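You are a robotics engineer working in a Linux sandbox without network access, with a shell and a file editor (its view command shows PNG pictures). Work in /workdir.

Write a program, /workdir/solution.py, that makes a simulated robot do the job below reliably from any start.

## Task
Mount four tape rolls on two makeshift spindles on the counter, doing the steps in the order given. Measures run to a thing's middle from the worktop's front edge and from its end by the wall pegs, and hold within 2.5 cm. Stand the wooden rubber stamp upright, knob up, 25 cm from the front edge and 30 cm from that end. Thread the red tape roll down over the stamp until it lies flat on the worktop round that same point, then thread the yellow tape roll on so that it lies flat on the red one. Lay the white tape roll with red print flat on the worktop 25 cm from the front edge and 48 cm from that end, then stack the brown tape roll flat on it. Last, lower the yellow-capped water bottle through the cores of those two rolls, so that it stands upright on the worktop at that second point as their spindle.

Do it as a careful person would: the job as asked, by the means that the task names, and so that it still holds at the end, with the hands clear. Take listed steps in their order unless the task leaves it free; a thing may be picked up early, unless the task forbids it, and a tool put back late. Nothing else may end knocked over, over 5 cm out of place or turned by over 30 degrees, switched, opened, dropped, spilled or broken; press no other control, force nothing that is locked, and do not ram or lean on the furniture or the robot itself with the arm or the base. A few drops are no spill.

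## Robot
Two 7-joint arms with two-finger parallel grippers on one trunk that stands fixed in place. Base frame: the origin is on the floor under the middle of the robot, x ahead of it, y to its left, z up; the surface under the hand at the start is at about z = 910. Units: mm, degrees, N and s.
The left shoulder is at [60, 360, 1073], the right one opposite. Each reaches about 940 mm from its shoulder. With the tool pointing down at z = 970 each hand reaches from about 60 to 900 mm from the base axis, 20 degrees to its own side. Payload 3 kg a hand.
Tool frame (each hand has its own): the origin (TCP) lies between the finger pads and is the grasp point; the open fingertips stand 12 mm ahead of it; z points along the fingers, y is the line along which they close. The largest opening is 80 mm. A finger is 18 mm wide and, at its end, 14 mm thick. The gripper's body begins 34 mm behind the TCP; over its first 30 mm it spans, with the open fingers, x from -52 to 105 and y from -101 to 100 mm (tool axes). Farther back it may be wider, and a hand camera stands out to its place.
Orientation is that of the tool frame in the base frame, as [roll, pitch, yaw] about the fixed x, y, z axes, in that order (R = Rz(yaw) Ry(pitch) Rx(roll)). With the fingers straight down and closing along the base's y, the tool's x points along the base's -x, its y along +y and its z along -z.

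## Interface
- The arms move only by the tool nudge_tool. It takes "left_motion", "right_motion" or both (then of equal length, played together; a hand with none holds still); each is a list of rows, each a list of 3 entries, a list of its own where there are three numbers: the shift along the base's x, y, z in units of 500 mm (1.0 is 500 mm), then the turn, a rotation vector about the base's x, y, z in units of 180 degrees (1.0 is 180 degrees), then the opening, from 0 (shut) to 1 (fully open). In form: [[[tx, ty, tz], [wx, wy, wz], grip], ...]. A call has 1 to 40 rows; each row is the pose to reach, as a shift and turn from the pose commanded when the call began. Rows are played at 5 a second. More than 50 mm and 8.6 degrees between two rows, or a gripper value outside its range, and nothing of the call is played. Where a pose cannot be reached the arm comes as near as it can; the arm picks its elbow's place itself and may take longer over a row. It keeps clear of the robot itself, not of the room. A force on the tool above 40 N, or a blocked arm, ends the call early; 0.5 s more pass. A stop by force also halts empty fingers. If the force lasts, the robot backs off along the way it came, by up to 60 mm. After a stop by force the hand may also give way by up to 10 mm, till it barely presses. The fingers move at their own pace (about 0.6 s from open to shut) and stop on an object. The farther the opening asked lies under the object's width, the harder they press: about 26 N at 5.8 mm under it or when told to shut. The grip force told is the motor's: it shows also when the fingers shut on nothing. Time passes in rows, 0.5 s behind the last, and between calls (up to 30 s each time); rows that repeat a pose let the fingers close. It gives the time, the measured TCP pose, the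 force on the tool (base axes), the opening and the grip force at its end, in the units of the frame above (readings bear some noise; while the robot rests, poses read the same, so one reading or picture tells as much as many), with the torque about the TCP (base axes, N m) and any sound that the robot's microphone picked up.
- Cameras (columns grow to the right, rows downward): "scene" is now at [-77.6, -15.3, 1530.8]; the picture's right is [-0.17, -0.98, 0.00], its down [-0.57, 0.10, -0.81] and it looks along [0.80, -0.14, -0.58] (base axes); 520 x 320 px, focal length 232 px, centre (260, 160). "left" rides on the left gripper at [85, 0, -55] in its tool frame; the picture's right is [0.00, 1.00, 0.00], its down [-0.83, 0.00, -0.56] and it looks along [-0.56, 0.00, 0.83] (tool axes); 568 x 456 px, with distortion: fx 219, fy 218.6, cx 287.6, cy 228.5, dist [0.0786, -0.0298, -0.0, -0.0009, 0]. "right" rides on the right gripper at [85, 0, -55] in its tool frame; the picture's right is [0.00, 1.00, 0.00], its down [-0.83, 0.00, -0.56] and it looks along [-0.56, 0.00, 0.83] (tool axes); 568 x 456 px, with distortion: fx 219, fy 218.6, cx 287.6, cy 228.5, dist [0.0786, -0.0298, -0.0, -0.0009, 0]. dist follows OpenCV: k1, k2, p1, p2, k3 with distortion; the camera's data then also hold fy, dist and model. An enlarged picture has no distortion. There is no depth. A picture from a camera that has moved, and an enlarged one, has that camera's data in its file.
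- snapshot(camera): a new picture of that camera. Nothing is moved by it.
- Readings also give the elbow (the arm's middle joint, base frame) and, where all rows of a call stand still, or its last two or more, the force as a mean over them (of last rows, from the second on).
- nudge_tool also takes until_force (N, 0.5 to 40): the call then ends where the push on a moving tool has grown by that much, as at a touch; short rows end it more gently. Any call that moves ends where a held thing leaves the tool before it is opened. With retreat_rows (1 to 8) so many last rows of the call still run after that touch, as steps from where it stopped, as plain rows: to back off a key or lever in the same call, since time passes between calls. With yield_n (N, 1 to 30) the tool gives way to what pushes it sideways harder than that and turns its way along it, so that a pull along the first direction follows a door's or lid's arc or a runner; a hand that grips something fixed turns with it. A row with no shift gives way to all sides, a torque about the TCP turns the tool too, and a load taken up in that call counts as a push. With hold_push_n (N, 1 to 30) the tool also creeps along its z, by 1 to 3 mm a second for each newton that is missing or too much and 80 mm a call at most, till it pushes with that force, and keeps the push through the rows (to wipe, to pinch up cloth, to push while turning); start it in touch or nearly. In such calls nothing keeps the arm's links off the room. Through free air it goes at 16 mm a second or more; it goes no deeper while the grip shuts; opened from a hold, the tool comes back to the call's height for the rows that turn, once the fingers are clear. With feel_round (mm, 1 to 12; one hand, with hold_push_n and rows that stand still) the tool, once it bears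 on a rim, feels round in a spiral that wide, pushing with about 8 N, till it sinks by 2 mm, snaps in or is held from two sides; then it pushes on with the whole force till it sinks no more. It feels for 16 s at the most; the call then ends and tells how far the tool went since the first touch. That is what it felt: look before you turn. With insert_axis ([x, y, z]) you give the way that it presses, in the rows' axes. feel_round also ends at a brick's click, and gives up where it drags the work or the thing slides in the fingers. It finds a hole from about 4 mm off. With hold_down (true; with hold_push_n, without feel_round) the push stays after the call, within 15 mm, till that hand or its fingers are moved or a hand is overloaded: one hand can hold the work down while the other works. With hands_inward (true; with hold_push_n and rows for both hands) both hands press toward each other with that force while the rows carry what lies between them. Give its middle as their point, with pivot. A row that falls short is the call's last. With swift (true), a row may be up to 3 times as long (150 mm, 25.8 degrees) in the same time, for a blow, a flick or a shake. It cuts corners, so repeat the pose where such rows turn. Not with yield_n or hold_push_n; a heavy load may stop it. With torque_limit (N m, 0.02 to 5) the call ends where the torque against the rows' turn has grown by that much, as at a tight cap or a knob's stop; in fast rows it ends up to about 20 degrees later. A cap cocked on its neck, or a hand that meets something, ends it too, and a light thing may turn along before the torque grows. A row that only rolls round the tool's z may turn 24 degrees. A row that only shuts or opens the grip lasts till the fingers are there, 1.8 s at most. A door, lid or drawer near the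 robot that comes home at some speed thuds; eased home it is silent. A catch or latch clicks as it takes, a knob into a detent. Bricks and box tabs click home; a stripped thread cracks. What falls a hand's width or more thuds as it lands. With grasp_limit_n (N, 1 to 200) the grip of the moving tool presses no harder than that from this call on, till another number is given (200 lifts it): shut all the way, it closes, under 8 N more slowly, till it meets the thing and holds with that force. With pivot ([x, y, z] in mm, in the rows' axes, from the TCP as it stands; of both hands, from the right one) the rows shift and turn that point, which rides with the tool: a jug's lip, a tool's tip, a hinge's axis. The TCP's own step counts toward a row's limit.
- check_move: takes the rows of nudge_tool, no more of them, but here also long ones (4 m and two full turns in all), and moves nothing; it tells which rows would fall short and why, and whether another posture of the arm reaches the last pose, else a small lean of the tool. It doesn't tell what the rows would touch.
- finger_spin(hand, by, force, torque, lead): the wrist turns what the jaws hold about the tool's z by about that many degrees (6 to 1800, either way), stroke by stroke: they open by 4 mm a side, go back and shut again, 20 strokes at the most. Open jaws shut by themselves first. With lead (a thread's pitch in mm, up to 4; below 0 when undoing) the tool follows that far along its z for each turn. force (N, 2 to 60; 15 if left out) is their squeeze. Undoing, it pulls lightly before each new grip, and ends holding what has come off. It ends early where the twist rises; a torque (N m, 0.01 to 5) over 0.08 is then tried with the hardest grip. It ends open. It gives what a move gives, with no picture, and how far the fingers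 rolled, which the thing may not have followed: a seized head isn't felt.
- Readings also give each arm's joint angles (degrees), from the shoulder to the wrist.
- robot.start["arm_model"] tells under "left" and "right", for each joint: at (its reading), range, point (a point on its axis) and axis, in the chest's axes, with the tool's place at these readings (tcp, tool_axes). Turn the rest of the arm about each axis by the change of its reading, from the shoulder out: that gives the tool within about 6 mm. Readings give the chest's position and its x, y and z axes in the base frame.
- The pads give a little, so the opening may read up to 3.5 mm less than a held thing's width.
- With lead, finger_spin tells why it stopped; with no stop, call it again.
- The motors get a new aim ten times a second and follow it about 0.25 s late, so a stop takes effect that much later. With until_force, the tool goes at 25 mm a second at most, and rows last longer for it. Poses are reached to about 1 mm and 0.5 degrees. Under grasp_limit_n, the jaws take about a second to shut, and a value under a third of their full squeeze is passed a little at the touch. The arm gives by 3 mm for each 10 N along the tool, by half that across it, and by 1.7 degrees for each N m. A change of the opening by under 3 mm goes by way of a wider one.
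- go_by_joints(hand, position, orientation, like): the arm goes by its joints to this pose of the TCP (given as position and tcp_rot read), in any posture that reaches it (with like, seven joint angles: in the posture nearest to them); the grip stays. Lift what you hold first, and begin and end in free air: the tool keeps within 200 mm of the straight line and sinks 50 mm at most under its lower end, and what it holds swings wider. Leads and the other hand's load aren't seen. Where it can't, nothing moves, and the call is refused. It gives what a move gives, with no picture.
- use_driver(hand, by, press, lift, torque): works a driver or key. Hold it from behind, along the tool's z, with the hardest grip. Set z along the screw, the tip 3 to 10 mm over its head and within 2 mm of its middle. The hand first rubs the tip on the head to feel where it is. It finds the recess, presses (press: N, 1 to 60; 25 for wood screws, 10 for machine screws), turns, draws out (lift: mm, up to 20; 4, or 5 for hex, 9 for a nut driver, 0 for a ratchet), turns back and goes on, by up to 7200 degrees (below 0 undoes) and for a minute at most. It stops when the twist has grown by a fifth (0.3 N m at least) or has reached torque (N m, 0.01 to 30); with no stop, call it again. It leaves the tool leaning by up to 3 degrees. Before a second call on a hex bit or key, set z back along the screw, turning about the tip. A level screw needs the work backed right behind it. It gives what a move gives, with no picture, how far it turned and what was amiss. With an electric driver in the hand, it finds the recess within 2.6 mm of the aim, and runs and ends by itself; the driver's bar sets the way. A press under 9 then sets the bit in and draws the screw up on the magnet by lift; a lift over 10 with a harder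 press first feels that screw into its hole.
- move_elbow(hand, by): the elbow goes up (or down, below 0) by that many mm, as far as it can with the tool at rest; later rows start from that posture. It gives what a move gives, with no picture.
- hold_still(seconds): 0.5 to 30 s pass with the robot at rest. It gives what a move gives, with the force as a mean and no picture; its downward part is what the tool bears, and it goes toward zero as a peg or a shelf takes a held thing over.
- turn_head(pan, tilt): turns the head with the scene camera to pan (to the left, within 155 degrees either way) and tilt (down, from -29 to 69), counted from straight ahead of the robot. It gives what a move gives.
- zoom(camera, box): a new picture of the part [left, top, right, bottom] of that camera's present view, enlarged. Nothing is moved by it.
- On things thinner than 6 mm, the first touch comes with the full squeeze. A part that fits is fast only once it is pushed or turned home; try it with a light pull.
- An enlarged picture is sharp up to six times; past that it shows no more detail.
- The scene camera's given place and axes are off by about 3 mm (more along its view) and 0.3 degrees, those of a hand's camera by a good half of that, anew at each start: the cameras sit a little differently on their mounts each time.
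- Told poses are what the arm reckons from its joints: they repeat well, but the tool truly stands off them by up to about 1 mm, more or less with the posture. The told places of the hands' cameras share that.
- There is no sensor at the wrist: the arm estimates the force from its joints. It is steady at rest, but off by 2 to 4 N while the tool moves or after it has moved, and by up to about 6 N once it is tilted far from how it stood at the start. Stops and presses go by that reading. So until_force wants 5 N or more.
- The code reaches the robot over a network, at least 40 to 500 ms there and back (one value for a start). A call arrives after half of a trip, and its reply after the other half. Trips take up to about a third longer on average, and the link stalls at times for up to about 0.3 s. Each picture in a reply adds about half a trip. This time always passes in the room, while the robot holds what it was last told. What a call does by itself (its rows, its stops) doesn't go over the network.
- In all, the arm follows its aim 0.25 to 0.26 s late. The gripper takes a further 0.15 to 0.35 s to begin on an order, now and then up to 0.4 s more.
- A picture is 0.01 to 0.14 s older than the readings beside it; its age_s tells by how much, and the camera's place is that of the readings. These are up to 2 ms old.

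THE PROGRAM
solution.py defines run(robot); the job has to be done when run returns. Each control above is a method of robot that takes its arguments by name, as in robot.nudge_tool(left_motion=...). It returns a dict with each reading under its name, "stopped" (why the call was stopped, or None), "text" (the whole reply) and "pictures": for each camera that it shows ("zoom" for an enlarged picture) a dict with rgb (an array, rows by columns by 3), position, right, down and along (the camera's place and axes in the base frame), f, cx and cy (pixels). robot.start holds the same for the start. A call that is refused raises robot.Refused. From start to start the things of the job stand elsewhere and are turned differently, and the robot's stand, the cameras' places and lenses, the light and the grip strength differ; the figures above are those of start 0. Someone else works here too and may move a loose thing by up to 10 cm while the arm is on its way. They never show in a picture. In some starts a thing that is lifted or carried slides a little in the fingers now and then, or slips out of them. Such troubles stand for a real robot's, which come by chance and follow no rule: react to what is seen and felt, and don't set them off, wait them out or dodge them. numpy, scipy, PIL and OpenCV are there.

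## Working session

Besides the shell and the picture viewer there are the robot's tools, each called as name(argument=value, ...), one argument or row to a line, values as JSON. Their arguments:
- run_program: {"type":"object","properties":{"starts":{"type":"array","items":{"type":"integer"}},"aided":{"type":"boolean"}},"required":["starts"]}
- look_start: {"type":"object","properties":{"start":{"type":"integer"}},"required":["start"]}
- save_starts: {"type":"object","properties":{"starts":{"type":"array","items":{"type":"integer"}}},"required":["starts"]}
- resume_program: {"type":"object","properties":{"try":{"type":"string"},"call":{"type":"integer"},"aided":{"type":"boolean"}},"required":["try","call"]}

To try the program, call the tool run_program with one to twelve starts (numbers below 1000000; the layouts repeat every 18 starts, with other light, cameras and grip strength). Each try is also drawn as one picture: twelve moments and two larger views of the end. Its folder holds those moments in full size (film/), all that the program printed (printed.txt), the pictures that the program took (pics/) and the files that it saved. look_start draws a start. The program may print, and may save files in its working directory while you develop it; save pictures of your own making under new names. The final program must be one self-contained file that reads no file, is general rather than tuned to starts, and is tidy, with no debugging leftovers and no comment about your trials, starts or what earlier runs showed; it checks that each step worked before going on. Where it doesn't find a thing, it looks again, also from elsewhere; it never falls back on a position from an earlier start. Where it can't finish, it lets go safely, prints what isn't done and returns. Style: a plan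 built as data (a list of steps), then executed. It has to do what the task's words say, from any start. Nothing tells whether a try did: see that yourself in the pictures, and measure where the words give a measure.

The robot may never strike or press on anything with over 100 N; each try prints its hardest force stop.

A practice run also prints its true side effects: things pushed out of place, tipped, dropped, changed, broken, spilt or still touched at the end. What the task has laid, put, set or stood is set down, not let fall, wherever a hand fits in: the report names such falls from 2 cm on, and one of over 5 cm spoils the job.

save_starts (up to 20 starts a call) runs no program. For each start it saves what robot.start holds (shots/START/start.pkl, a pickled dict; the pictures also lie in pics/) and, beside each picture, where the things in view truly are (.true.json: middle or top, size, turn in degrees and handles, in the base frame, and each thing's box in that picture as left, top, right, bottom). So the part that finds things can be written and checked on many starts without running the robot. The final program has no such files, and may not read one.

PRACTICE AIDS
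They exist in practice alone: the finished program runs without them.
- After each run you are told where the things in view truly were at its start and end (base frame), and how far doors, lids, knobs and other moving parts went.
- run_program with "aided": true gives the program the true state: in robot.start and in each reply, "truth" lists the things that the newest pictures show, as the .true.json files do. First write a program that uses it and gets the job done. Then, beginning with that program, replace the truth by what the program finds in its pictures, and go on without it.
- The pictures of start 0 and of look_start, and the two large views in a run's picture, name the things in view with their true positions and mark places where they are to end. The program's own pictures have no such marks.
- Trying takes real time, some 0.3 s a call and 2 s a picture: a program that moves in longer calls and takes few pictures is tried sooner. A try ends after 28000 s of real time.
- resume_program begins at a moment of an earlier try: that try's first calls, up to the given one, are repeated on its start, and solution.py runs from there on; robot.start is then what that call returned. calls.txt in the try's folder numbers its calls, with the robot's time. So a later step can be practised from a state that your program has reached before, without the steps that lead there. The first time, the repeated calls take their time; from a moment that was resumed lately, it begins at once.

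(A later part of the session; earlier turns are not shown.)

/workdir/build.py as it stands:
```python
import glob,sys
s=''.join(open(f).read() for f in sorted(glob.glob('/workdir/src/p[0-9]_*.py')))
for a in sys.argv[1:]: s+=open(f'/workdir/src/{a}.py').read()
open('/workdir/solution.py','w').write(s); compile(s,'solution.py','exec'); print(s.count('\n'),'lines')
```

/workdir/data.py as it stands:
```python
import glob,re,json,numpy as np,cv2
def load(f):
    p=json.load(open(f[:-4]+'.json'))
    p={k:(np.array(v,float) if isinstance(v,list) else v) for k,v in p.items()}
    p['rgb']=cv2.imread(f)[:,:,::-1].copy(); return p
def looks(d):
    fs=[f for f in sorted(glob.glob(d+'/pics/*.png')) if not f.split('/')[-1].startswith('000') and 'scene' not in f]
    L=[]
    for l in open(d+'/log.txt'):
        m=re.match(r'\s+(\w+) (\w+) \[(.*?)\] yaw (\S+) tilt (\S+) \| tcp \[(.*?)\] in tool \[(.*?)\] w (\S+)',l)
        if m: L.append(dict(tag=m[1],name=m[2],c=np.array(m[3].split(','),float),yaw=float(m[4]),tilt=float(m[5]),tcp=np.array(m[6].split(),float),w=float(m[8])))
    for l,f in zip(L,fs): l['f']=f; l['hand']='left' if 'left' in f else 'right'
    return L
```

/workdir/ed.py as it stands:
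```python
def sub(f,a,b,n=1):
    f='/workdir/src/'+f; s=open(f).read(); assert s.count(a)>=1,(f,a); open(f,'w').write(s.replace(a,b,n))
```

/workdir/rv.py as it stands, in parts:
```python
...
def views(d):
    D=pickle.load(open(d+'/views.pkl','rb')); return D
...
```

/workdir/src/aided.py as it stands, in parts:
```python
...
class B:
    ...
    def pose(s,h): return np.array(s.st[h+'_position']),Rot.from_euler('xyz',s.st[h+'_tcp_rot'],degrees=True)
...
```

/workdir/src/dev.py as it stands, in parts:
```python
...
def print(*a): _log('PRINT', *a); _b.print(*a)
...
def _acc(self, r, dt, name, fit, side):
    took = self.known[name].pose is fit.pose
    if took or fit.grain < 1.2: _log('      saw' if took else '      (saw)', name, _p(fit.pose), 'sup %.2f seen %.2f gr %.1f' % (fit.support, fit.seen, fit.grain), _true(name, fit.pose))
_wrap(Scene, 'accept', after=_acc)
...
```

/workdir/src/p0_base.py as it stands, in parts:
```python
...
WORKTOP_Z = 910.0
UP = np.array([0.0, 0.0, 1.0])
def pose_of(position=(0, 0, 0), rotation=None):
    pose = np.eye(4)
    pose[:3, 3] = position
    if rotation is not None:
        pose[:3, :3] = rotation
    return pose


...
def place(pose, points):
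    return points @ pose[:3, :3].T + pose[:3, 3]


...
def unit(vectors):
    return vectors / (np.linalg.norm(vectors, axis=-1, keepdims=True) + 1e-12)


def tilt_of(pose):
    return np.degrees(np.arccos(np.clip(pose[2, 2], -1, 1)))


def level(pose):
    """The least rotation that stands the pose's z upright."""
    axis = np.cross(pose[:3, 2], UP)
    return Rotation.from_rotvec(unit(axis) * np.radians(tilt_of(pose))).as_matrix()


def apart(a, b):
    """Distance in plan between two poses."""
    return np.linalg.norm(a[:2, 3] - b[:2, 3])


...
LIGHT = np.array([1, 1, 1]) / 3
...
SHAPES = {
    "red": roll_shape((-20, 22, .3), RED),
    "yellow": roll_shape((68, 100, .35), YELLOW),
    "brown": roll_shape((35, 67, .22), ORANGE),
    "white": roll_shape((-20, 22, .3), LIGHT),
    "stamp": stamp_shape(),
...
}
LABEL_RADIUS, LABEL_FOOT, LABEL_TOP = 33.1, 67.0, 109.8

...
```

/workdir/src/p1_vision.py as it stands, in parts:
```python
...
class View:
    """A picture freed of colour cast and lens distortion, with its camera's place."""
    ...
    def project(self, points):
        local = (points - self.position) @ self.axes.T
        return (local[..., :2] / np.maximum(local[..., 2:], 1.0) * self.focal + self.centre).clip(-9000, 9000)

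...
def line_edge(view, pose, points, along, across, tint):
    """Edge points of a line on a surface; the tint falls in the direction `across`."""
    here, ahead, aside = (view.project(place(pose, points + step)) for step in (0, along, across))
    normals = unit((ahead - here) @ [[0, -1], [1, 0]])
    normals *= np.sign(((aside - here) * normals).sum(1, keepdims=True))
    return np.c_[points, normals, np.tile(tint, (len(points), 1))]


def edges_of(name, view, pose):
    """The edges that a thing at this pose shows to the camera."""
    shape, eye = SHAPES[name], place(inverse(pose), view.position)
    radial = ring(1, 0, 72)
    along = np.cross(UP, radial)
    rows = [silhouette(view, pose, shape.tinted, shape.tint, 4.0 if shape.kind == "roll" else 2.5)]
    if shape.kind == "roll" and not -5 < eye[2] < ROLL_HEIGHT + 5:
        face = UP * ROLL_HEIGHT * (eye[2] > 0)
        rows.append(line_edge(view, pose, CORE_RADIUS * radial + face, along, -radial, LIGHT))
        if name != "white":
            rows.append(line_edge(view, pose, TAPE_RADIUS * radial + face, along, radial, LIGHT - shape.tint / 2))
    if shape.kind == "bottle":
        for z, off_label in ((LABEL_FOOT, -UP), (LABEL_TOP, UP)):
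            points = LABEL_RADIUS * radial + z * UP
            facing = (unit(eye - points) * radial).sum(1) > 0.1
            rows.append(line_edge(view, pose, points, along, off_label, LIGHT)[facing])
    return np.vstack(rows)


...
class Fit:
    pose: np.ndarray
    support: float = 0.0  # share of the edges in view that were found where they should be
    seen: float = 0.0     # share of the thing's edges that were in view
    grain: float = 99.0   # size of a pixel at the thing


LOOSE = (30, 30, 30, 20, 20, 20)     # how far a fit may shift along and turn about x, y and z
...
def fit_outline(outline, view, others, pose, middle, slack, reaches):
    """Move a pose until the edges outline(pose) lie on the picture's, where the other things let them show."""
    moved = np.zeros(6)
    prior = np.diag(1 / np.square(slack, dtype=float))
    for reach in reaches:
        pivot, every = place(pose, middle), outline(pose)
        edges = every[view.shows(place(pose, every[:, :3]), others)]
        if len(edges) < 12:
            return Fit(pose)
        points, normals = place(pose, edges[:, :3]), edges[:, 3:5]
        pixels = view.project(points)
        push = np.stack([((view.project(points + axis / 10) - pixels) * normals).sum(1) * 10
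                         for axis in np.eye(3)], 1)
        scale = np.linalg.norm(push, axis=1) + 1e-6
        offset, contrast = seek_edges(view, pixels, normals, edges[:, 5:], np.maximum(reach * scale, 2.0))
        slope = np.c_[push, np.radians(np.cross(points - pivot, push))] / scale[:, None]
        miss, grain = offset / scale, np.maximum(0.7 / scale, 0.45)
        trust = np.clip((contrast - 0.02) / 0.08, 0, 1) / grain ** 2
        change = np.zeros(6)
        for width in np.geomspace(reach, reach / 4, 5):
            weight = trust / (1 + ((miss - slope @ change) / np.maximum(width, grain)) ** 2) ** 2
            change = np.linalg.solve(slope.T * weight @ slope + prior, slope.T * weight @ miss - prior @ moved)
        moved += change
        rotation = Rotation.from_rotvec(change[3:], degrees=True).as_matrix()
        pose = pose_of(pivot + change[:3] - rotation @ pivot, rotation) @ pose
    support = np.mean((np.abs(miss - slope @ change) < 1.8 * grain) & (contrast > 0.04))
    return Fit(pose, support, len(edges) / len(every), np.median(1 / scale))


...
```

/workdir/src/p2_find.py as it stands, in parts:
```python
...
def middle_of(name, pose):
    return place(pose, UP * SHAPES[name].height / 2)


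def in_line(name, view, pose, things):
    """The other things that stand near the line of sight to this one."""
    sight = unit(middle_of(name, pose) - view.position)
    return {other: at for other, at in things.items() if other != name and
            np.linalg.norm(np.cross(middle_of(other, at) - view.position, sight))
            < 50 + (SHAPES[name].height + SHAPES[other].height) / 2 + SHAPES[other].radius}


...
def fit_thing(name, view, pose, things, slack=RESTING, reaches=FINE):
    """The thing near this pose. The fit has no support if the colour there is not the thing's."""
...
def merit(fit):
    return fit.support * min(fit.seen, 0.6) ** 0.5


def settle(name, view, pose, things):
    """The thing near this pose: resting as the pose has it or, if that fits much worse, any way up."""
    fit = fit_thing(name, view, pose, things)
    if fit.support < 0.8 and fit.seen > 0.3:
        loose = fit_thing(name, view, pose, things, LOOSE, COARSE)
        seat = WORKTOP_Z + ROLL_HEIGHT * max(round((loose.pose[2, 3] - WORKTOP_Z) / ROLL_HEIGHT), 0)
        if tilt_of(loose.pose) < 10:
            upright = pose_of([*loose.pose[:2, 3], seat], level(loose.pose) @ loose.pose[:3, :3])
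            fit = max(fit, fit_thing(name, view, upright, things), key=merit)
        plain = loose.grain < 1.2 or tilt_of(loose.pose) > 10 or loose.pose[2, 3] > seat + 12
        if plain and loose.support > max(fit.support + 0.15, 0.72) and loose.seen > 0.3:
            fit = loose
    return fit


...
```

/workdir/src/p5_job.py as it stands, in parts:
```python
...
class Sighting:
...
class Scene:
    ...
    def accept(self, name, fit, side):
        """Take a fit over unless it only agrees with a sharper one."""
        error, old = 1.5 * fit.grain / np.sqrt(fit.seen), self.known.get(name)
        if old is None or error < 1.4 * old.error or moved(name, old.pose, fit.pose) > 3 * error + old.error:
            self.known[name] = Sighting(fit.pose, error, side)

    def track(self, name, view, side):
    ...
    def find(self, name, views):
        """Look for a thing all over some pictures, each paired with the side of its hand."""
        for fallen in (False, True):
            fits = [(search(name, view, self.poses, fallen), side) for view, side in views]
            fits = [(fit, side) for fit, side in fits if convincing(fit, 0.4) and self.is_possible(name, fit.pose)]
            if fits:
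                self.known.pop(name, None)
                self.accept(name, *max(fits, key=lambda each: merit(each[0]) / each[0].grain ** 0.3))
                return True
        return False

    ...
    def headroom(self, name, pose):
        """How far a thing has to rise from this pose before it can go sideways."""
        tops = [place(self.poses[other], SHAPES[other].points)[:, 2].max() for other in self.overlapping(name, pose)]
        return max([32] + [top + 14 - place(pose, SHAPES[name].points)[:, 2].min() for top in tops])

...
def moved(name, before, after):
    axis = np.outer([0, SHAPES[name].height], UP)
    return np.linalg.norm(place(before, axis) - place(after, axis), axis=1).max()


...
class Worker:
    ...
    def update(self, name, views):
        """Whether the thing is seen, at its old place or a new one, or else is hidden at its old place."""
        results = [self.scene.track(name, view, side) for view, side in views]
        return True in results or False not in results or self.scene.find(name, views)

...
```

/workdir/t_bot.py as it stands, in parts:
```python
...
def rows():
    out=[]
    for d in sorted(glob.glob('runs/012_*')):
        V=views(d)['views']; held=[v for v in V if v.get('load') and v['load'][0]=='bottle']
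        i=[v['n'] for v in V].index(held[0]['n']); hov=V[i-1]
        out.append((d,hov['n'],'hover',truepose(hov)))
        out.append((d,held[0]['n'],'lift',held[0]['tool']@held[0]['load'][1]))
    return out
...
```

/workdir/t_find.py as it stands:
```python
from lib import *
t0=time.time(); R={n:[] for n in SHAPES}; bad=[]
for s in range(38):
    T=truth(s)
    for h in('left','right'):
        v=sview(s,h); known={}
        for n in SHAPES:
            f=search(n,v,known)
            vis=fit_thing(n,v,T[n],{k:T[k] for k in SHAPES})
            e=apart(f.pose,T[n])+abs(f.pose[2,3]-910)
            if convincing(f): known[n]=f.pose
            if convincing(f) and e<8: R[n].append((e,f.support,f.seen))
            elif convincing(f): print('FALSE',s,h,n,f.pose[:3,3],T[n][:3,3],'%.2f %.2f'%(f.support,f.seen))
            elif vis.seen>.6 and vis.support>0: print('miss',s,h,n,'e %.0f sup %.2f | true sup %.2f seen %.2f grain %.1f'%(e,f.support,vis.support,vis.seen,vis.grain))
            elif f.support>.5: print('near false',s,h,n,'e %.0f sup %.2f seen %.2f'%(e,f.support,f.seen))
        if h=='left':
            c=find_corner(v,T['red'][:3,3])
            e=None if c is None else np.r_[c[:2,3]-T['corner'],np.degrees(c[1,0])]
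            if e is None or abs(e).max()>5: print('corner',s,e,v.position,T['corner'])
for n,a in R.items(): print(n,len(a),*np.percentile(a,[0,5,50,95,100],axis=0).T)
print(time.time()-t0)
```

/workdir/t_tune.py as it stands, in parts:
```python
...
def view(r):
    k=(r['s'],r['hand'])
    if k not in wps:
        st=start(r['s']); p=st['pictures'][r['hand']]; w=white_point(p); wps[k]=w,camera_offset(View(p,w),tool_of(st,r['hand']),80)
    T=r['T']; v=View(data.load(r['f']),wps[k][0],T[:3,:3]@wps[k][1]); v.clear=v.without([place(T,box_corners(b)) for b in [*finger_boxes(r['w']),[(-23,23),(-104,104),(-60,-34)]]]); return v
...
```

```bash
cd /workdir && cat > t_err.py <<'E'
from rv import *
import lib
KEY={'roll':'tape roll','stamp':'rubber stamp','bottle':'water bottle'}
MID={'roll':25,'stamp':39,'bottle':106}
def allviews(d):
    V=views(d)['views']
    fs=[f for f in sorted(glob.glob(d+'/pics/*.png'),key=lambda f:int(f.split('/')[-1].split('_')[0])) if '/000_' not in f]
    fs=fs[len(fs)-len(V):]
    for f,r in zip(fs,V):
        v=View(data.load(f),r['white'],r['shift']); v.clear=np.unpackbits(r['clear'])[:v.clear.size].reshape(v.clear.shape); yield v,r
def trueposes(r,skip=None):
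    T={}
    for n,p in r['poses'].items():
        if r.get('load') and r['load'][0]==n: continue
        k=SHAPES[n].kind; m=place(p,UP*MID[k]); c=[t for t in r['truth'] if t['name']==KEY[k] and np.linalg.norm(m-t['centre'])<20 and t['tilt']==0]
        if c and tilt_of(p)<3: T[n]=pose_of(np.array(c[0]['centre'])-UP*MID[k],level(p)@p[:3,:3])
    return T
if __name__=='__main__':
  out=[]
  for d in sorted(glob.glob('runs/012_*')):
    for v,r in allviews(d):
        T=trueposes(r); P=dict(r['poses']); P.update(T)
        if r.get('load'): P[r['load'][0]]=r['tool']@r['load'][1]
        for n,p in T.items():
            f=fit_thing(n,v,p,P); s=settle(n,v,p,P)
            if f.seen>0.2:
                m=middle_of(n,p); ray=m-v.position; px=v.project(m)
                out.append(dict(d=d,n=r['n'],name=n,sup=f.support,seen=f.seen,gr=f.grain,dist=np.linalg.norm(ray),sin=-unit(ray)[2],off=np.linalg.norm(px-v.centre),err=apart(f.pose,p),serr=moved(n,s.pose,p),ssup=s.support,sseen=s.seen))
  pickle.dump(out,open('errs.pkl','wb'))
E
time python3 t_err.py; python3 - <<'E'
import pickle,numpy as np
np.set_printoptions(precision=2,suppress=True,linewidth=200)
O=pickle.load(open('/workdir/errs.pkl','rb')); print(len(O))
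for n in ('red','yellow','white','brown','stamp','bottle'):
    o=[x for x in O if x['name']==n and x['seen']>.5]; print(n,len(o),'support pct',np.percentile([x['sup'] for x in o],[0,2,5,10,50]))
o=[x for x in O if x['sup']>.58 and x['seen']>.25]
e=np.array([x['err'] for x in o])
for nm,f in dict(old=lambda x:1.5*x['gr']/x['seen']**.5,dist=lambda x:x['dist']/200/x['seen']**.5,ds=lambda x:x['dist']/250/x['seen']**.5/x['sin'],ds2=lambda x:x['dist']/300/x['seen']**.5/x['sin']**2).items():
    p=np.array([f(x) for x in o]); print(nm,np.percentile(e/p,[50,90,99,100]),np.corrcoef(np.log(e+.5),np.log(p))[0,1].round(2),np.percentile(p,[0,10,50,90]))
for x in O:
    if x['ssup']>.58 and x['sseen']>.25 and x['serr']>8: print({k:(round(float(v),2) if not isinstance(v,str) else v) for k,v in x.items()})
E
```

```text
578
red 43 support pct [0.69 0.76 0.82 0.85 0.97]
yellow 110 support pct [0.   0.73 0.77 0.8  0.92]
white 72 support pct [0.42 0.51 0.59 0.62 0.89]
brown 80 support pct [0.   0.56 0.67 0.75 0.93]
stamp 26 support pct [0.7  0.73 0.76 0.79 0.83]
bottle 24 support pct [0.71 0.71 0.72 0.75 0.84]
old [0.84 1.96 3.96 5.53] 0.6 [0.79 1.02 1.82 4.21]
dist [0.86 1.75 3.21 5.19] 0.68 [0.78 0.88 2.07 4.07]
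ds [0.6  1.15 1.61 2.44] 0.75 [0.81 0.86 2.9  7.89]
ds2 [0.39 0.95 1.55 2.4 ] 0.75 [ 0.83  0.89  4.3  17.03]
{'d': 'runs/012_start1', 'n': 13.0, 'name': 'brown', 'sup': 0.62, 'seen': 1.0, 'gr': 2.04, 'dist': 651.07, 'sin': 0.2, 'off': 154.89, 'err': 16.9, 'serr': 16.85, 'ssup': 0.63, 'sseen': 1.0}
{'d': 'runs/012_start1', 'n': 27.0, 'name': 'brown', 'sup': 0.61, 'seen': 0.39, 'gr': 2.74, 'dist': 958.18, 'sin': 0.33, 'off': 195.34, 'err': 13.98, 'serr': 13.98, 'ssup': 0.61, 'sseen': 0.39}
{'d': 'runs/012_start1', 'n': 40.0, 'name': 'brown', 'sup': 0.74, 'seen': 0.37, 'gr': 1.34, 'dist': 500.87, 'sin': 0.19, 'off': 188.94, 'err': 10.63, 'serr': 10.63, 'ssup': 0.74, 'sseen': 0.37}
{'d': 'runs/012_start1', 'n': 40.0, 'name': 'white', 'sup': 0.64, 'seen': 0.51, 'gr': 1.02, 'dist': 428.89, 'sin': 0.22, 'off': 283.62, 'err': 5.76, 'serr': 39.75, 'ssup': 0.84, 'sseen': 0.53}
{'d': 'runs/012_start1', 'n': 42.0, 'name': 'brown', 'sup': 0.68, 'seen': 0.54, 'gr': 1.26, 'dist': 475.91, 'sin': 0.2, 'off': 195.97, 'err': 10.38, 'serr': 10.39, 'ssup': 0.68, 'sseen': 0.54}
{'d': 'runs/012_start1', 'n': 134.0, 'name': 'brown', 'sup': 0.72, 'seen': 0.39, 'gr': 2.29, 'dist': 744.56, 'sin': 0.36, 'off': 177.28, 'err': 11.03, 'serr': 11.03, 'ssup': 0.72, 'sseen': 0.39}
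{'d': 'runs/012_start1', 'n': 143.0, 'name': 'white', 'sup': 0.65, 'seen': 0.3, 'gr': 1.65, 'dist': 550.82, 'sin': 0.61, 'off': 226.81, 'err': 10.71, 'serr': 10.71, 'ssup': 0.65, 'sseen': 0.3}
{'d': 'runs/012_start2', 'n': 38.0, 'name': 'red', 'sup': 0.77, 'seen': 0.68, 'gr': 2.06, 'dist': 753.54, 'sin': 0.43, 'off': 201.49, 'err': 8.41, 'serr': 8.41, 'ssup': 0.77, 'sseen': 0.68}
{'d': 'runs/012_start2', 'n': 47.0, 'name': 'white', 'sup': 0.67, 'seen': 0.26, 'gr': 1.07, 'dist': 442.7, 'sin': 0.25, 'off': 276.33, 'err': 15.27, 'serr': 15.27, 'ssup': 0.67, 'sseen': 0.26}
{'d': 'runs/012_start2', 'n': 142.0, 'name': 'white', 'sup': 0.64, 'seen': 0.32, 'gr': 1.58, 'dist': 494.47, 'sin': 0.68, 'off': 197.42, 'err': 8.29, 'serr': 9.57, 'ssup': 0.83, 'sseen': 0.3}
{'d': 'runs/012_start3', 'n': 126.0, 'name': 'white', 'sup': 0.69, 'seen': 0.33, 'gr': 1.57, 'dist': 531.09, 'sin': 0.63, 'off': 225.11, 'err': 9.26, 'serr': 9.26, 'ssup': 0.69, 'sseen': 0.33}
{'d': 'runs/012_start4', 'n': 31.0, 'name': 'white', 'sup': 0.58, 'seen': 0.48, 'gr': 1.1, 'dist': 434.01, 'sin': 0.3, 'off': 273.47, 'err': 1.22, 'serr': 42.25, 'ssup': 0.85, 'sseen': 0.52}
{'d': 'runs/012_start5', 'n': 20.0, 'name': 'brown', 'sup': 0.67, 'seen': 0.75, 'gr': 1.24, 'dist': 461.62, 'sin': 0.2, 'off': 200.68, 'err': 10.11, 'serr': 10.15, 'ssup': 0.69, 'sseen': 0.75}
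{'d': 'runs/012_start5', 'n': 27.0, 'name': 'brown', 'sup': 0.88, 'seen': 0.36, 'gr': 1.43, 'dist': 482.21, 'sin': 0.27, 'off': 173.85, 'err': 8.08, 'serr': 8.08, 'ssup': 0.88, 'sseen': 0.36}
{'d': 'runs/012_start5', 'n': 121.0, 'name': 'white', 'sup': 0.66, 'seen': 0.33, 'gr': 1.63, 'dist': 532.46, 'sin': 0.63, 'off': 226.39, 'err': 10.97, 'serr': 10.97, 'ssup': 0.66, 'sseen': 0.33}
{'d': 'runs/012_start6', 'n': 13.0, 'name': 'brown', 'sup': 0.69, 'seen': 0.86, 'gr': 1.66, 'dist': 489.18, 'sin': 0.28, 'off': 129.81, 'err': 10.61, 'serr': 10.61, 'ssup': 0.69, 'sseen': 0.86}
{'d': 'runs/012_start6', 'n': 20.0, 'name': 'brown', 'sup': 0.89, 'seen': 0.42, 'gr': 1.32, 'dist': 492.41, 'sin': 0.2, 'off': 222.97, 'err': 12.25, 'serr': 12.26, 'ssup': 0.89, 'sseen': 0.42}
{'d': 'runs/012_start6', 'n': 27.0, 'name': 'brown', 'sup': 0.83, 'seen': 0.53, 'gr': 1.41, 'dist': 511.71, 'sin': 0.27, 'off': 196.23, 'err': 10.79, 'serr': 10.79, 'ssup': 0.83, 'sseen': 0.53}
{'d': 'runs/012_start6', 'n': 27.0, 'name': 'white', 'sup': 0.51, 'seen': 0.43, 'gr': 1.1, 'dist': 428.57, 'sin': 0.32, 'off': 278.01, 'err': 6.78, 'serr': 43.69, 'ssup': 0.79, 'sseen': 0.45}
{'d': 'runs/012_start6', 'n': 46.0, 'name': 'white', 'sup': 0.6, 'seen': 0.7, 'gr': 1.0, 'dist': 392.49, 'sin': 0.39, 'off': 251.53, 'err': 3.79, 'serr': 34.0, 'ssup': 0.76, 'sseen': 0.72}
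{'d': 'runs/012_start6', 'n': 91.0, 'name': 'white', 'sup': 0.69, 'seen': 0.42, 'gr': 0.63, 'dist': 245.99, 'sin': 0.39, 'off': 278.57, 'err': 1.13, 'serr': 11.24, 'ssup': 0.93, 'sseen': 0.42}
real	0m46.279s
user	0m46.872s
sys	0m0.365s
```

```bash
cd /workdir && python3 rv.py runs/012_start4 72 91 && python3 -c "
import cv2; im=cv2.imread('pics/o.png'); cv2.imwrite('pics/o.png',cv2.resize(im,None,fx=1.5,fy=1.5))"
```

```text
(no output)
```

View /workdir/pics/o.png

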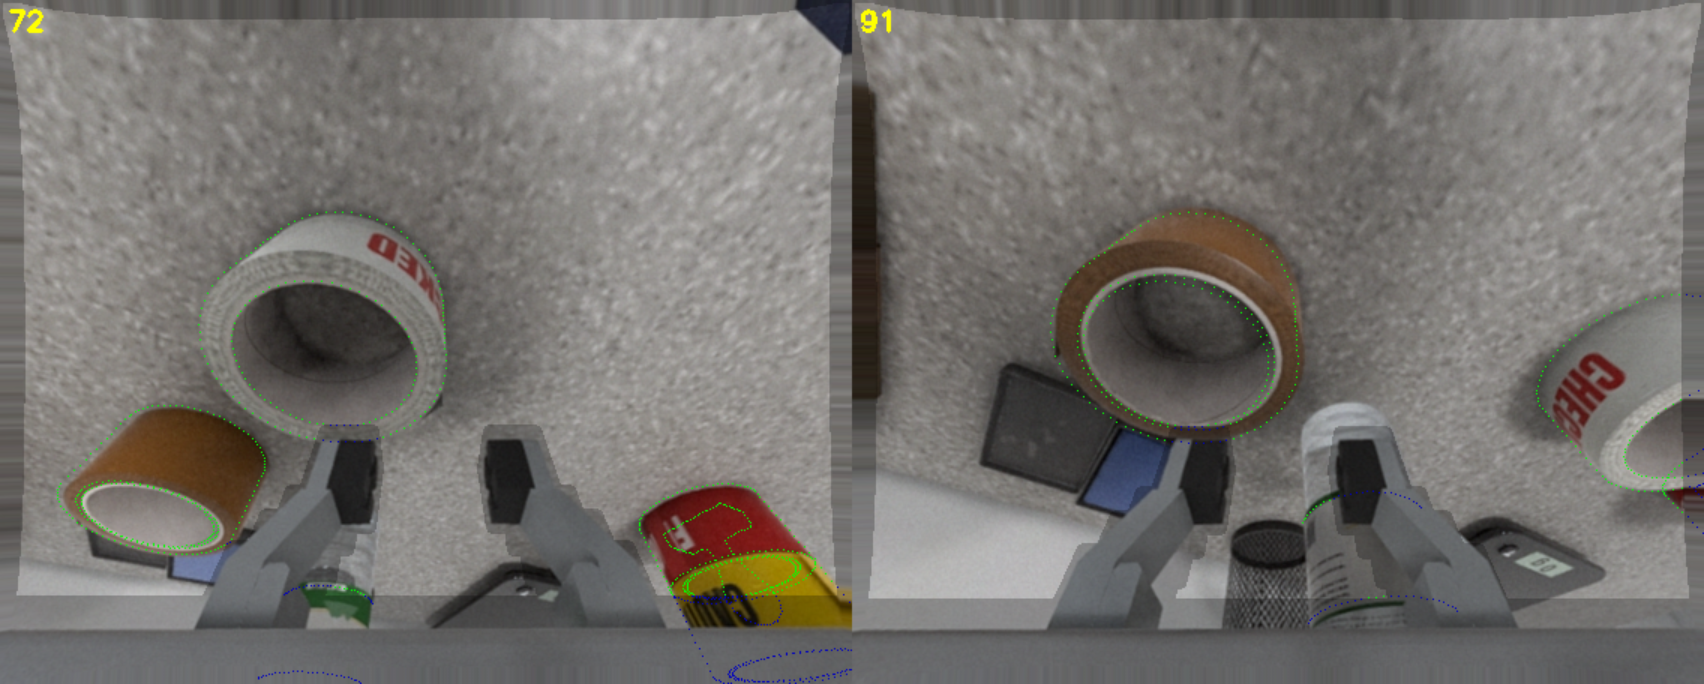

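```bash
cd /workdir && python3 - <<'E'
from ed import sub
sub('p2_find.py','''        plain = loose.grain < 1.2 or tilt_of(loose.pose) > 10 or loose.pose[2, 3] > seat + 12
        if plain and loose.support > max(fit.support + 0.15, 0.72) and loose.seen > 0.3:
            fit = loose
''','''        plain = loose.grain < 1.2 and loose.seen > 0.6 or tilt_of(loose.pose) > 10 or loose.pose[2, 3] > seat + 12
        sunk = lowest(name, loose.pose) < WORKTOP_Z - 2.5 * loose.grain - 1
        if plain and not sunk and loose.support > max(fit.support + 0.15, 0.72) and loose.seen > 0.3:
            fit = loose
''')
sub('p2_find.py','''def in_line(name''','''def lowest(name, pose):
    return place(pose, SHAPES[name].points)[:, 2].min()


def in_line(name''')
sub('p1_vision.py','''    grain: float = 99.0   # size of a pixel at the thing
''','''    grain: float = 99.0   # size of a pixel at the thing
    error: float = 99.0   # about how far off it may be: more from afar, and at a slant
''')
sub('p1_vision.py','''    return Fit(pose, support, len(edges) / len(every), np.median(1 / scale))
''','''    seen, sight = len(edges) / len(every), pivot - view.position
    return Fit(pose, support, seen, np.median(1 / scale), sight @ sight / 250 / max(-sight[2], 30) / np.sqrt(seen))
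''')
sub('p5_job.py','''        error, old = 1.5 * fit.grain / np.sqrt(fit.seen), self.known.get(name)
        if old is None or error < 1.4 * old.error or moved(name, old.pose, fit.pose) > 3 * error + old.error:
            self.known[name] = Sighting(fit.pose, error, side)
''','''        old = self.known.get(name)
        if old is None or fit.error < 1.3 * old.error or moved(name, old.pose, fit.pose) > 2.5 * fit.error + old.error:
            self.known[name] = Sighting(fit.pose, fit.error, side)
''')
sub('p5_job.py','merit(each[0]) / each[0].grain ** 0.3','merit(each[0]) / each[0].error ** 0.25')
sub('p5_job.py','top + 14 - place(pose, SHAPES[name].points)[:, 2].min() for','top + 14 - lowest(name, pose) for')
sub('dev.py',"'sup %.2f seen %.2f gr %.1f' % (fit.support, fit.seen, fit.grain)","'sup %.2f seen %.2f err %.1f' % (fit.support, fit.seen, fit.error)")
sub('dev.py',"fit.grain < 1.2","fit.error < 2")
E
sed -i "s/ssup=s.support,/ssup=s.support,est=s.error,/" t_err.py; python3 t_err.py; python3 - <<'E'
import pickle,numpy as np
np.set_printoptions(precision=2,suppress=True,linewidth=200)
O=pickle.load(open('/workdir/errs.pkl','rb'))
for x in O:
    if x['ssup']>.58 and x['sseen']>.25 and x['serr']>2*x['est']: print({k:(round(float(v),2) if not isinstance(v,str) else v) for k,v in x.items()})
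print()
for x in O:
    if x['ssup']<.42 and x['sseen']>.5: print({k:(round(float(v),2) if not isinstance(v,str) else v) for k,v in x.items()})
for n in ('red','stamp','bottle'): print(n,np.sort([x['est'] for x in O if x['name']==n])[:14])
E
python3 build.py dev
```

```text
{'d': 'runs/012_start1', 'n': 70.0, 'name': 'yellow', 'sup': 0.99, 'seen': 0.91, 'gr': 0.63, 'dist': 165.32, 'sin': 0.82, 'off': 54.79, 'err': 2.08, 'serr': 2.08, 'ssup': 0.99, 'est': 0.86, 'sseen': 0.91}
{'d': 'runs/012_start3', 'n': 124.0, 'name': 'bottle', 'sup': 0.77, 'seen': 0.75, 'gr': 0.65, 'dist': 186.79, 'sin': 0.56, 'off': 125.55, 'err': 0.18, 'serr': 6.69, 'ssup': 0.96, 'est': 1.58, 'sseen': 0.74}
{'d': 'runs/012_start5', 'n': 119.0, 'name': 'bottle', 'sup': 0.77, 'seen': 0.74, 'gr': 0.67, 'dist': 191.74, 'sin': 0.54, 'off': 121.19, 'err': 0.83, 'serr': 6.03, 'ssup': 0.96, 'est': 1.65, 'sseen': 0.74}
{'d': 'runs/012_start6', 'n': 13.0, 'name': 'stamp', 'sup': 0.82, 'seen': 1.0, 'gr': 0.77, 'dist': 162.05, 'sin': 0.76, 'off': 14.21, 'err': 1.79, 'serr': 1.8, 'ssup': 0.82, 'est': 0.86, 'sseen': 1.0}

{'d': 'runs/012_start1', 'n': 51.0, 'name': 'white', 'sup': 0.42, 'seen': 0.52, 'gr': 1.22, 'dist': 521.78, 'sin': 0.28, 'off': 261.9, 'err': 4.97, 'serr': 4.97, 'ssup': 0.42, 'est': 10.43, 'sseen': 0.52}
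{'d': 'runs/012_start1', 'n': 78.0, 'name': 'brown', 'sup': 0.0, 'seen': 0.68, 'gr': 99.0, 'dist': 508.28, 'sin': 0.31, 'off': 233.52, 'err': 8.73, 'serr': 8.73, 'ssup': 0.0, 'est': 99.0, 'sseen': 0.68}
{'d': 'runs/012_start4', 'n': 18.0, 'name': 'yellow', 'sup': 0.0, 'seen': 0.8, 'gr': 99.0, 'dist': 468.97, 'sin': 0.2, 'off': 151.31, 'err': 5.49, 'serr': 5.5, 'ssup': 0.0, 'est': 99.0, 'sseen': 0.8}
red [0.84 0.84 0.84 0.85 0.85 0.85 0.86 0.86 0.86 0.86 0.87 0.87 0.95 1.01]
stamp [0.83 0.84 0.85 0.85 0.85 0.85 0.85 0.86 0.86 0.86 0.86 0.86 0.86 0.86]
bottle [1.35 1.36 1.36 1.36 1.36 1.37 1.58 1.58 1.6  1.61 1.64 1.65 2.47 2.5 ]
1400 lines
```

```bash
cd /workdir && grep -n "LABEL_" src/*.py && python3 - <<'E'
from ed import sub
sub('p0_base.py','LABEL_RADIUS, LABEL_FOOT, LABEL_TOP = 33.1, 67.0, 109.8',"LABEL_RADIUS, LABEL_TOP = 33.1, 109.8  # the upper edge of the white on the bottle's label")
sub('p1_vision.py','''        for z, off_label in ((LABEL_FOOT, -UP), (LABEL_TOP, UP)):
            points = LABEL_RADIUS * radial + z * UP
            facing = (unit(eye - points) * radial).sum(1) > 0.1
            rows.append(line_edge(view, pose, points, along, off_label, LIGHT)[facing])
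''','''        points = LABEL_RADIUS * radial + LABEL_TOP * UP
        rows.append(line_edge(view, pose, points, along, UP, LIGHT)[(unit(eye - points) * radial).sum(1) > 0.1])
''')
E
python3 t_err.py; python3 - <<'E'
import pickle,numpy as np
np.set_printoptions(precision=2,suppress=True,linewidth=200)
O=pickle.load(open('/workdir/errs.pkl','rb'))
for x in O:
    if x['name']=='bottle' and x['seen']>.5: print([round(float(x[k]),2) for k in ('sup','seen','dist','err','serr','ssup','est')],end='; ')
E
python3 t_find.py 2>&1 | grep -v corner | tail -12;  python3 build.py dev
```

```text
src/p0_base.py:187:LABEL_RADIUS, LABEL_FOOT, LABEL_TOP = 33.1, 67.0, 109.8
src/p1_vision.py:129:        for z, off_label in ((LABEL_FOOT, -UP), (LABEL_TOP, UP)):
src/p1_vision.py:130:            points = LABEL_RADIUS * radial + z * UP
[0.92, 1.0, 558.1, 3.43, 3.43, 0.92, 4.81]; [0.79, 1.0, 185.99, 0.57, 4.61, 0.97, 1.29]; [0.78, 1.0, 190.52, 0.41, 0.49, 0.82, 1.41]; [0.85, 1.0, 425.44, 1.56, 1.56, 0.85, 2.78]; [0.97, 0.7, 383.87, 2.68, 2.69, 0.97, 3.01]; [1.0, 1.0, 480.84, 3.51, 3.51, 1.0, 3.58]; [0.82, 1.0, 185.36, 0.54, 0.54, 0.82, 1.27]; [0.95, 1.0, 190.78, 0.8, 0.8, 0.95, 1.38]; [0.93, 1.0, 387.88, 2.14, 2.14, 0.93, 2.32]; [0.82, 1.0, 185.01, 0.31, 0.35, 0.82, 1.27]; [0.77, 1.0, 186.79, 0.18, 6.69, 0.96, 1.36]; [0.82, 1.0, 379.47, 0.65, 0.68, 0.82, 2.22]; [0.95, 1.0, 351.84, 1.53, 1.54, 0.95, 2.14]; [0.78, 0.72, 477.66, 3.04, 3.04, 0.78, 4.6]; [0.96, 1.0, 185.14, 0.55, 0.56, 0.96, 1.26]; [0.85, 1.0, 187.83, 0.35, 0.38, 0.85, 1.35]; [0.88, 1.0, 382.48, 0.49, 0.52, 0.88, 2.27]; [0.81, 1.0, 186.31, 0.53, 0.53, 0.81, 1.28]; [0.77, 1.0, 191.74, 0.83, 6.03, 0.96, 1.42]; [0.8, 1.0, 382.16, 1.04, 1.04, 0.8, 2.25]; [0.94, 1.0, 352.76, 0.72, 0.79, 0.94, 2.11]; [0.93, 1.0, 185.92, 0.49, 0.56, 0.93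, 1.26]; [0.94, 1.0, 189.21, 0.62, 0.63, 0.94, 1.37]; [0.71, 0.9, 395.97, 1.77, 1.78, 0.71, 2.54]; near false 28 left white e 220 sup 0.61 seen 0.20
near false 30 left white e 211 sup 0.64 seen 0.14
miss 30 left stamp e 3 sup 0.48 | true sup 0.74 seen 1.00 grain 1.5
near false 31 left white e 232 sup 0.61 seen 0.20
FALSE 37 right yellow [847.44 168.75 909.93] [843. 161. 910.] 0.86 0.45
red 55 [0.41 0.57 1.34 4.33 5.28] [0.71 0.79 0.96 1.   1.  ] [0.29 0.38 1.   1.   1.  ]
yellow 71 [0.32 0.76 2.32 5.7  7.92] [0.69 0.76 0.85 0.99 1.  ] [0.32 0.48 1.   1.   1.  ]
brown 66 [0.19 0.61 2.62 6.46 7.96] [0.7  0.73 0.85 0.96 1.  ] [0.26 0.36 1.   1.   1.  ]
white 53 [0.61 0.76 1.35 3.93 5.72] [0.66 0.71 0.98 1.   1.  ] [0.55 0.63 1.   1.   1.  ]
stamp 72 [0.38 0.49 1.29 2.79 3.3 ] [0.74 0.76 0.92 1.   1.  ] [0.42 0.84 1.   1.   1.  ]
bottle 29 [0.83 1.18 2.78 5.91 6.69] [0.74 0.87 0.94 0.98 0.98] [0.4  0.54 0.78 1.   1.  ]
72.90521383285522
1398 lines
```

run_program(
  starts=[7,8,9,10,11,12],
  aided=true,
)

```text
start 7: the program ran to its end; ended at 205 s after 145 calls; force stops 0; side effects: none; picture: runs/013_start7/film.png
truly, at the start (base frame, mm): rubber stamp middle [646.0, -92.0, 949.0], turned -180.0 degrees; service counter worktop top [788.0, -750.0, 910.0], turned -90.0 degrees; tape roll middle [601.0, 170.0, 935.0], turned -175.0 degrees; tape roll middle [750.0, 166.0, 935.0], turned 180.0 degrees; tape roll middle [570.0, -264.0, 935.0], turned 38.0 degrees; tape roll middle [746.0, -334.0, 935.0], turned 87.0 degrees; water bottle middle [875.0, -173.0, 1016.0], turned 150.0 degrees; lid middle [875.0, -173.0, 1120.0], turned 150.0 degrees
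truly, at the end (base frame, mm): service counter worktop top [788.0, -750.0, 910.0], turned -90.0 degrees; tape roll middle [727.0, 49.0, 935.0], turned -178.0 degrees; tape roll middle [728.0, 49.0, 985.0], turned -167.0 degrees; tape roll middle [728.0, -129.0, 935.0], turned 36.0 degrees; tape roll middle [727.0, -130.0, 985.0], turned 104.0 degrees; water bottle middle [726.0, -131.0, 1016.0], turned 164.0 degrees; lid middle [726.0, -131.0, 1120.0], turned 164.0 degrees; microfibre cloth middle [629.0, -702.0, 913.0], its own corners [[501.0, -561.0, 913.0], [488.0, -820.0, 913.0], [750.0, -837.0, 913.0], [763.0, -577.0, 913.0]], 100% lying open
truly, parts that move: kitchen scale tare button slides from 0 (shut) to 2 (open) mm: -0 at the start, -0 to -0 on the way, -0 at the end; second socket switch turns from -7 (shut) to 7 (open) degrees: 7 at the start, 7 to 7 on the way, 7 at the end; top left service counter drawer slides from 0 (shut) to 475 (open) mm: 0 at the start, 0 to 0 on the way, 0 at the end; second left service counter drawer slides from 0 (shut) to 475 (open) mm: 0 at the start, 0 to 0 on the way, 0 at the end; socket switch turns from -7 (shut) to 7 (open) degrees: -7 at the start, -7 to -7 on the way, -7 at the end
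All steps are done.

start 8: the program ran to its end; ended at 223 s after 135 calls; force stops 0; side effects: none; picture: runs/013_start8/film.png
truly, at the start (base frame, mm): rubber stamp middle [561.0, -193.0, 949.0], turned -180.0 degrees; service counter worktop top [838.0, -800.0, 910.0], turned -90.0 degrees; tape roll middle [643.0, 119.0, 935.0], turned 34.0 degrees; tape roll middle [833.0, 167.0, 935.0], turned 130.0 degrees; tape roll middle [650.0, -313.0, 935.0], turned 180.0 degrees; tape roll middle [804.0, -344.0, 935.0], turned -91.0 degrees; water bottle middle [922.0, -227.0, 1016.0], turned 6.0 degrees; lid middle [922.0, -227.0, 1120.0], turned 6.0 degrees
truly, at the end (base frame, mm): service counter worktop top [838.0, -800.0, 910.0], turned -90.0 degrees; tape roll middle [777.0, -1.0, 935.0], turned -40.0 degrees; tape roll middle [776.0, -1.0, 985.0], turned 87.0 degrees; tape roll middle [781.0, -180.0, 935.0], turned -166.0 degrees; tape roll middle [780.0, -180.0, 985.0], turned -80.0 degrees; water bottle middle [779.0, -181.0, 1016.0], turned 10.0 degrees; lid middle [779.0, -181.0, 1120.0], turned 10.0 degrees
truly, parts that move: top left service counter drawer slides from 0 (shut) to 475 (open) mm: 0 at the start, 0 to 0 on the way, 0 at the end; kitchen scale tare button slides from 0 (shut) to 2 (open) mm: -0 at the start, -0 to -0 on the way, -0 at the end; second left service counter drawer slides from 0 (shut) to 475 (open) mm: 0 at the start, 0 to 0 on the way, 0 at the end; socket switch turns from -7 (shut) to 7 (open) degrees: -7 at the start, -7 to -7 on the way, -7 at the end; second socket switch turns from -7 (shut) to 7 (open) degrees: 7 at the start, 7 to 7 on the way, 7 at the end
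All steps are done.

start 9: the program ran to its end; ended at 200 s after 137 calls; force stops 0; side effects: none; picture: runs/013_start9/film.png
truly, at the start (base frame, mm): rubber stamp middle [687.0, -95.0, 949.0], turned -180.0 degrees; service counter worktop top [788.0, -750.0, 910.0], turned -90.0 degrees; tape roll middle [594.0, 260.0, 935.0], turned 123.0 degrees; tape roll middle [742.0, 225.0, 935.0], turned 74.0 degrees; tape roll middle [630.0, -207.0, 935.0], turned -3.0 degrees; tape roll middle [754.0, -272.0, 935.0], turned 85.0 degrees; water bottle middle [830.0, -158.0, 1016.0], turned -180.0 degrees; lid middle [830.0, -158.0, 1120.0], turned -180.0 degrees; kitchen scale tare button middle [842.0, 17.0, 929.0], slid to -0.0 (shut 0.0, open 2.0)
truly, at the end (base frame, mm): service counter worktop top [788.0, -750.0, 910.0], turned -90.0 degrees; tape roll middle [730.0, 46.0, 935.0], turned 110.0 degrees; tape roll middle [730.0, 46.0, 985.0], turned 63.0 degrees; tape roll middle [728.0, -133.0, 935.0], turned 84.0 degrees; tape roll middle [728.0, -133.0, 985.0], turned 70.0 degrees; water bottle middle [728.0, -133.0, 1016.0], turned -177.0 degrees; lid middle [728.0, -133.0, 1120.0], turned -177.0 degrees; microfibre cloth middle [629.0, -702.0, 913.0], its own corners [[501.0, -561.0, 913.0], [488.0, -820.0, 913.0], [750.0, -837.0, 913.0], [763.0, -577.0, 913.0]], 100% lying open
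truly, parts that move: kitchen scale tare button slides from 0 (shut) to 2 (open) mm: -0 at the start, -0 to -0 on the way, -0 at the end; second socket switch turns from -7 (shut) to 7 (open) degrees: 7 at the start, 7 to 7 on the way, 7 at the end; top left service counter drawer slides from 0 (shut) to 475 (open) mm: 0 at the start, 0 to 0 on the way, 0 at the end; second left service counter drawer slides from 0 (shut) to 475 (open) mm: 0 at the start, 0 to 0 on the way, 0 at the end; socket switch turns from -7 (shut) to 7 (open) degrees: -7 at the start, -7 to -7 on the way, -7 at the end
All steps are done.

start 10: the program ran to its end; ended at 208 s after 135 calls; force stops 0; side effects: none; picture: runs/013_start10/film.png
truly, at the start (base frame, mm): rubber stamp middle [713.0, -115.0, 949.0], turned 180.0 degrees; service counter worktop top [788.0, -750.0, 910.0], turned -90.0 degrees; tape roll middle [661.0, 227.0, 935.0], turned 40.0 degrees; tape roll middle [817.0, 225.0, 935.0], turned 15.0 degrees; tape roll middle [636.0, -268.0, 935.0], turned -129.0 degrees; tape roll middle [801.0, -325.0, 935.0], turned -9.0 degrees; water bottle middle [896.0, -209.0, 1016.0], turned 59.0 degrees; lid middle [896.0, -209.0, 1120.0], turned 59.0 degrees
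truly, at the end (base frame, mm): service counter worktop top [788.0, -750.0, 910.0], turned -90.0 degrees; tape roll middle [728.0, 49.0, 935.0], turned 38.0 degrees; tape roll middle [727.0, 49.0, 985.0], turned 15.0 degrees; tape roll middle [729.0, -131.0, 935.0], turned -123.0 degrees; tape roll middle [728.0, -131.0, 985.0], turned 6.0 degrees; water bottle middle [727.0, -131.0, 1016.0], turned 68.0 degrees; lid middle [727.0, -131.0, 1120.0], turned 68.0 degrees; microfibre cloth middle [629.0, -702.0, 913.0], its own corners [[500.0, -561.0, 913.0], [487.0, -821.0, 913.0], [750.0, -837.0, 913.0], [763.0, -577.0, 913.0]], 100% lying open
truly, parts that move: kitchen scale tare button slides from 0 (shut) to 2 (open) mm: -0 at the start, -0 to -0 on the way, -0 at the end; second socket switch turns from -7 (shut) to 7 (open) degrees: 7 at the start, 7 to 7 on the way, 7 at the end; top left service counter drawer slides from 0 (shut) to 475 (open) mm: 0 at the start, 0 to 0 on the way, 0 at the end; second left service counter drawer slides from 0 (shut) to 475 (open) mm: 0 at the start, 0 to 0 on the way, 0 at the end; socket switch turns from -7 (shut) to 7 (open) degrees: -7 at the start, -7 to -7 on the way, -7 at the end
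All steps are done.

start 11: the program ran to its end; ended at 251 s after 153 calls; force stops 0; side effects: none; picture: runs/013_start11/film.png
truly, at the start (base frame, mm): rubber stamp middle [767.0, -36.0, 949.0], turned -180.0 degrees; service counter worktop top [788.0, -750.0, 910.0], turned -90.0 degrees; tape roll middle [609.0, 174.0, 935.0], turned 41.0 degrees; tape roll middle [760.0, 211.0, 935.0], turned 165.0 degrees; tape roll middle [642.0, -241.0, 935.0], turned 179.0 degrees; tape roll middle [796.0, -311.0, 935.0], turned -49.0 degrees; water bottle middle [871.0, -168.0, 1016.0], turned -45.0 degrees; lid middle [871.0, -168.0, 1120.0], turned -45.0 degrees; microfibre cloth middle [629.0, -702.0, 913.0], its own corners [[501.0, -561.0, 913.0], [488.0, -820.0, 913.0], [750.0, -837.0, 913.0], [763.0, -577.0, 913.0]], 100% lying open; kitchen scale tare button middle [842.0, -6.0, 929.0], slid to -0.0 (shut 0.0, open 2.0)
truly, at the end (base frame, mm): service counter worktop top [788.0, -750.0, 910.0], turned -90.0 degrees; tape roll middle [722.0, 48.0, 935.0], turned 35.0 degrees; tape roll middle [721.0, 48.0, 985.0], turned 171.0 degrees; tape roll middle [720.0, -131.0, 935.0], turned -171.0 degrees; tape roll middle [719.0, -131.0, 985.0], turned -57.0 degrees; water bottle middle [717.0, -132.0, 1016.0], turned -43.0 degrees; lid middle [717.0, -132.0, 1120.0], turned -43.0 degrees; microfibre cloth middle [629.0, -702.0, 913.0], its own corners [[501.0, -561.0, 913.0], [488.0, -820.0, 913.0], [750.0, -837.0, 913.0], [763.0, -577.0, 913.0]], 100% lying open
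truly, parts that move: kitchen scale tare button slides from 0 (shut) to 2 (open) mm: -0 at the start, -0 to -0 on the way, -0 at the end; second socket switch turns from -7 (shut) to 7 (open) degrees: 7 at the start, 7 to 7 on the way, 7 at the end; socket switch turns from -7 (shut) to 7 (open) degrees: -7 at the start, -7 to -7 on the way, -7 at the end; top left service counter drawer slides from 0 (shut) to 475 (open) mm: 0 at the start, 0 to 0 on the way, 0 at the end; second left service counter drawer slides from 0 (shut) to 475 (open) mm: 0 at the start, 0 to 0 on the way, 0 at the end
Trouble: the stamp slipped from the fingers.
All steps are done.

start 12: the program ran to its end; ended at 189 s after 135 calls; force stops 0; side effects: none; picture: runs/013_start12/film.png
truly, at the start (base frame, mm): rubber stamp middle [691.0, -258.0, 949.0], turned -180.0 degrees; service counter worktop top [788.0, -750.0, 910.0], turned -90.0 degrees; tape roll middle [573.0, 146.0, 935.0], turned -105.0 degrees; tape roll middle [720.0, 195.0, 935.0], turned -73.0 degrees; tape roll middle [570.0, -287.0, 935.0], turned 180.0 degrees; tape roll middle [726.0, -344.0, 935.0], turned 87.0 degrees; water bottle middle [858.0, -168.0, 1016.0], turned -176.0 degrees; kitchen scale tare button middle [842.0, -49.0, 929.0], slid to -0.0 (shut 0.0, open 2.0)
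truly, at the end (base frame, mm): service counter worktop top [788.0, -750.0, 910.0], turned -90.0 degrees; tape roll middle [723.0, 47.0, 935.0], turned -107.0 degrees; tape roll middle [722.0, 46.0, 985.0], turned -75.0 degrees; tape roll middle [725.0, -131.0, 935.0], turned -174.0 degrees; tape roll middle [724.0, -131.0, 985.0], turned 104.0 degrees; water bottle middle [722.0, -131.0, 1016.0], turned -165.0 degrees; lid middle [722.0, -131.0, 1120.0], turned -165.0 degrees; microfibre cloth middle [629.0, -702.0, 913.0], its own corners [[501.0, -561.0, 913.0], [488.0, -820.0, 913.0], [750.0, -837.0, 913.0], [763.0, -577.0, 913.0]], 100% lying open
truly, parts that move: kitchen scale tare button slides from 0 (shut) to 2 (open) mm: -0 at the start, -0 to -0 on the way, -0 at the end; top left service counter drawer slides from 0 (shut) to 475 (open) mm: 0 at the start, 0 to 0 on the way, 0 at the end; second left service counter drawer slides from 0 (shut) to 475 (open) mm: 0 at the start, 0 to 0 on the way, 0 at the end; socket switch turns from -7 (shut) to 7 (open) degrees: -7 at the start, -7 to -7 on the way, -7 at the end; second socket switch turns from -7 (shut) to 7 (open) degrees: 7 at the start, 7 to 7 on the way, 7 at the end
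All steps are done.
```

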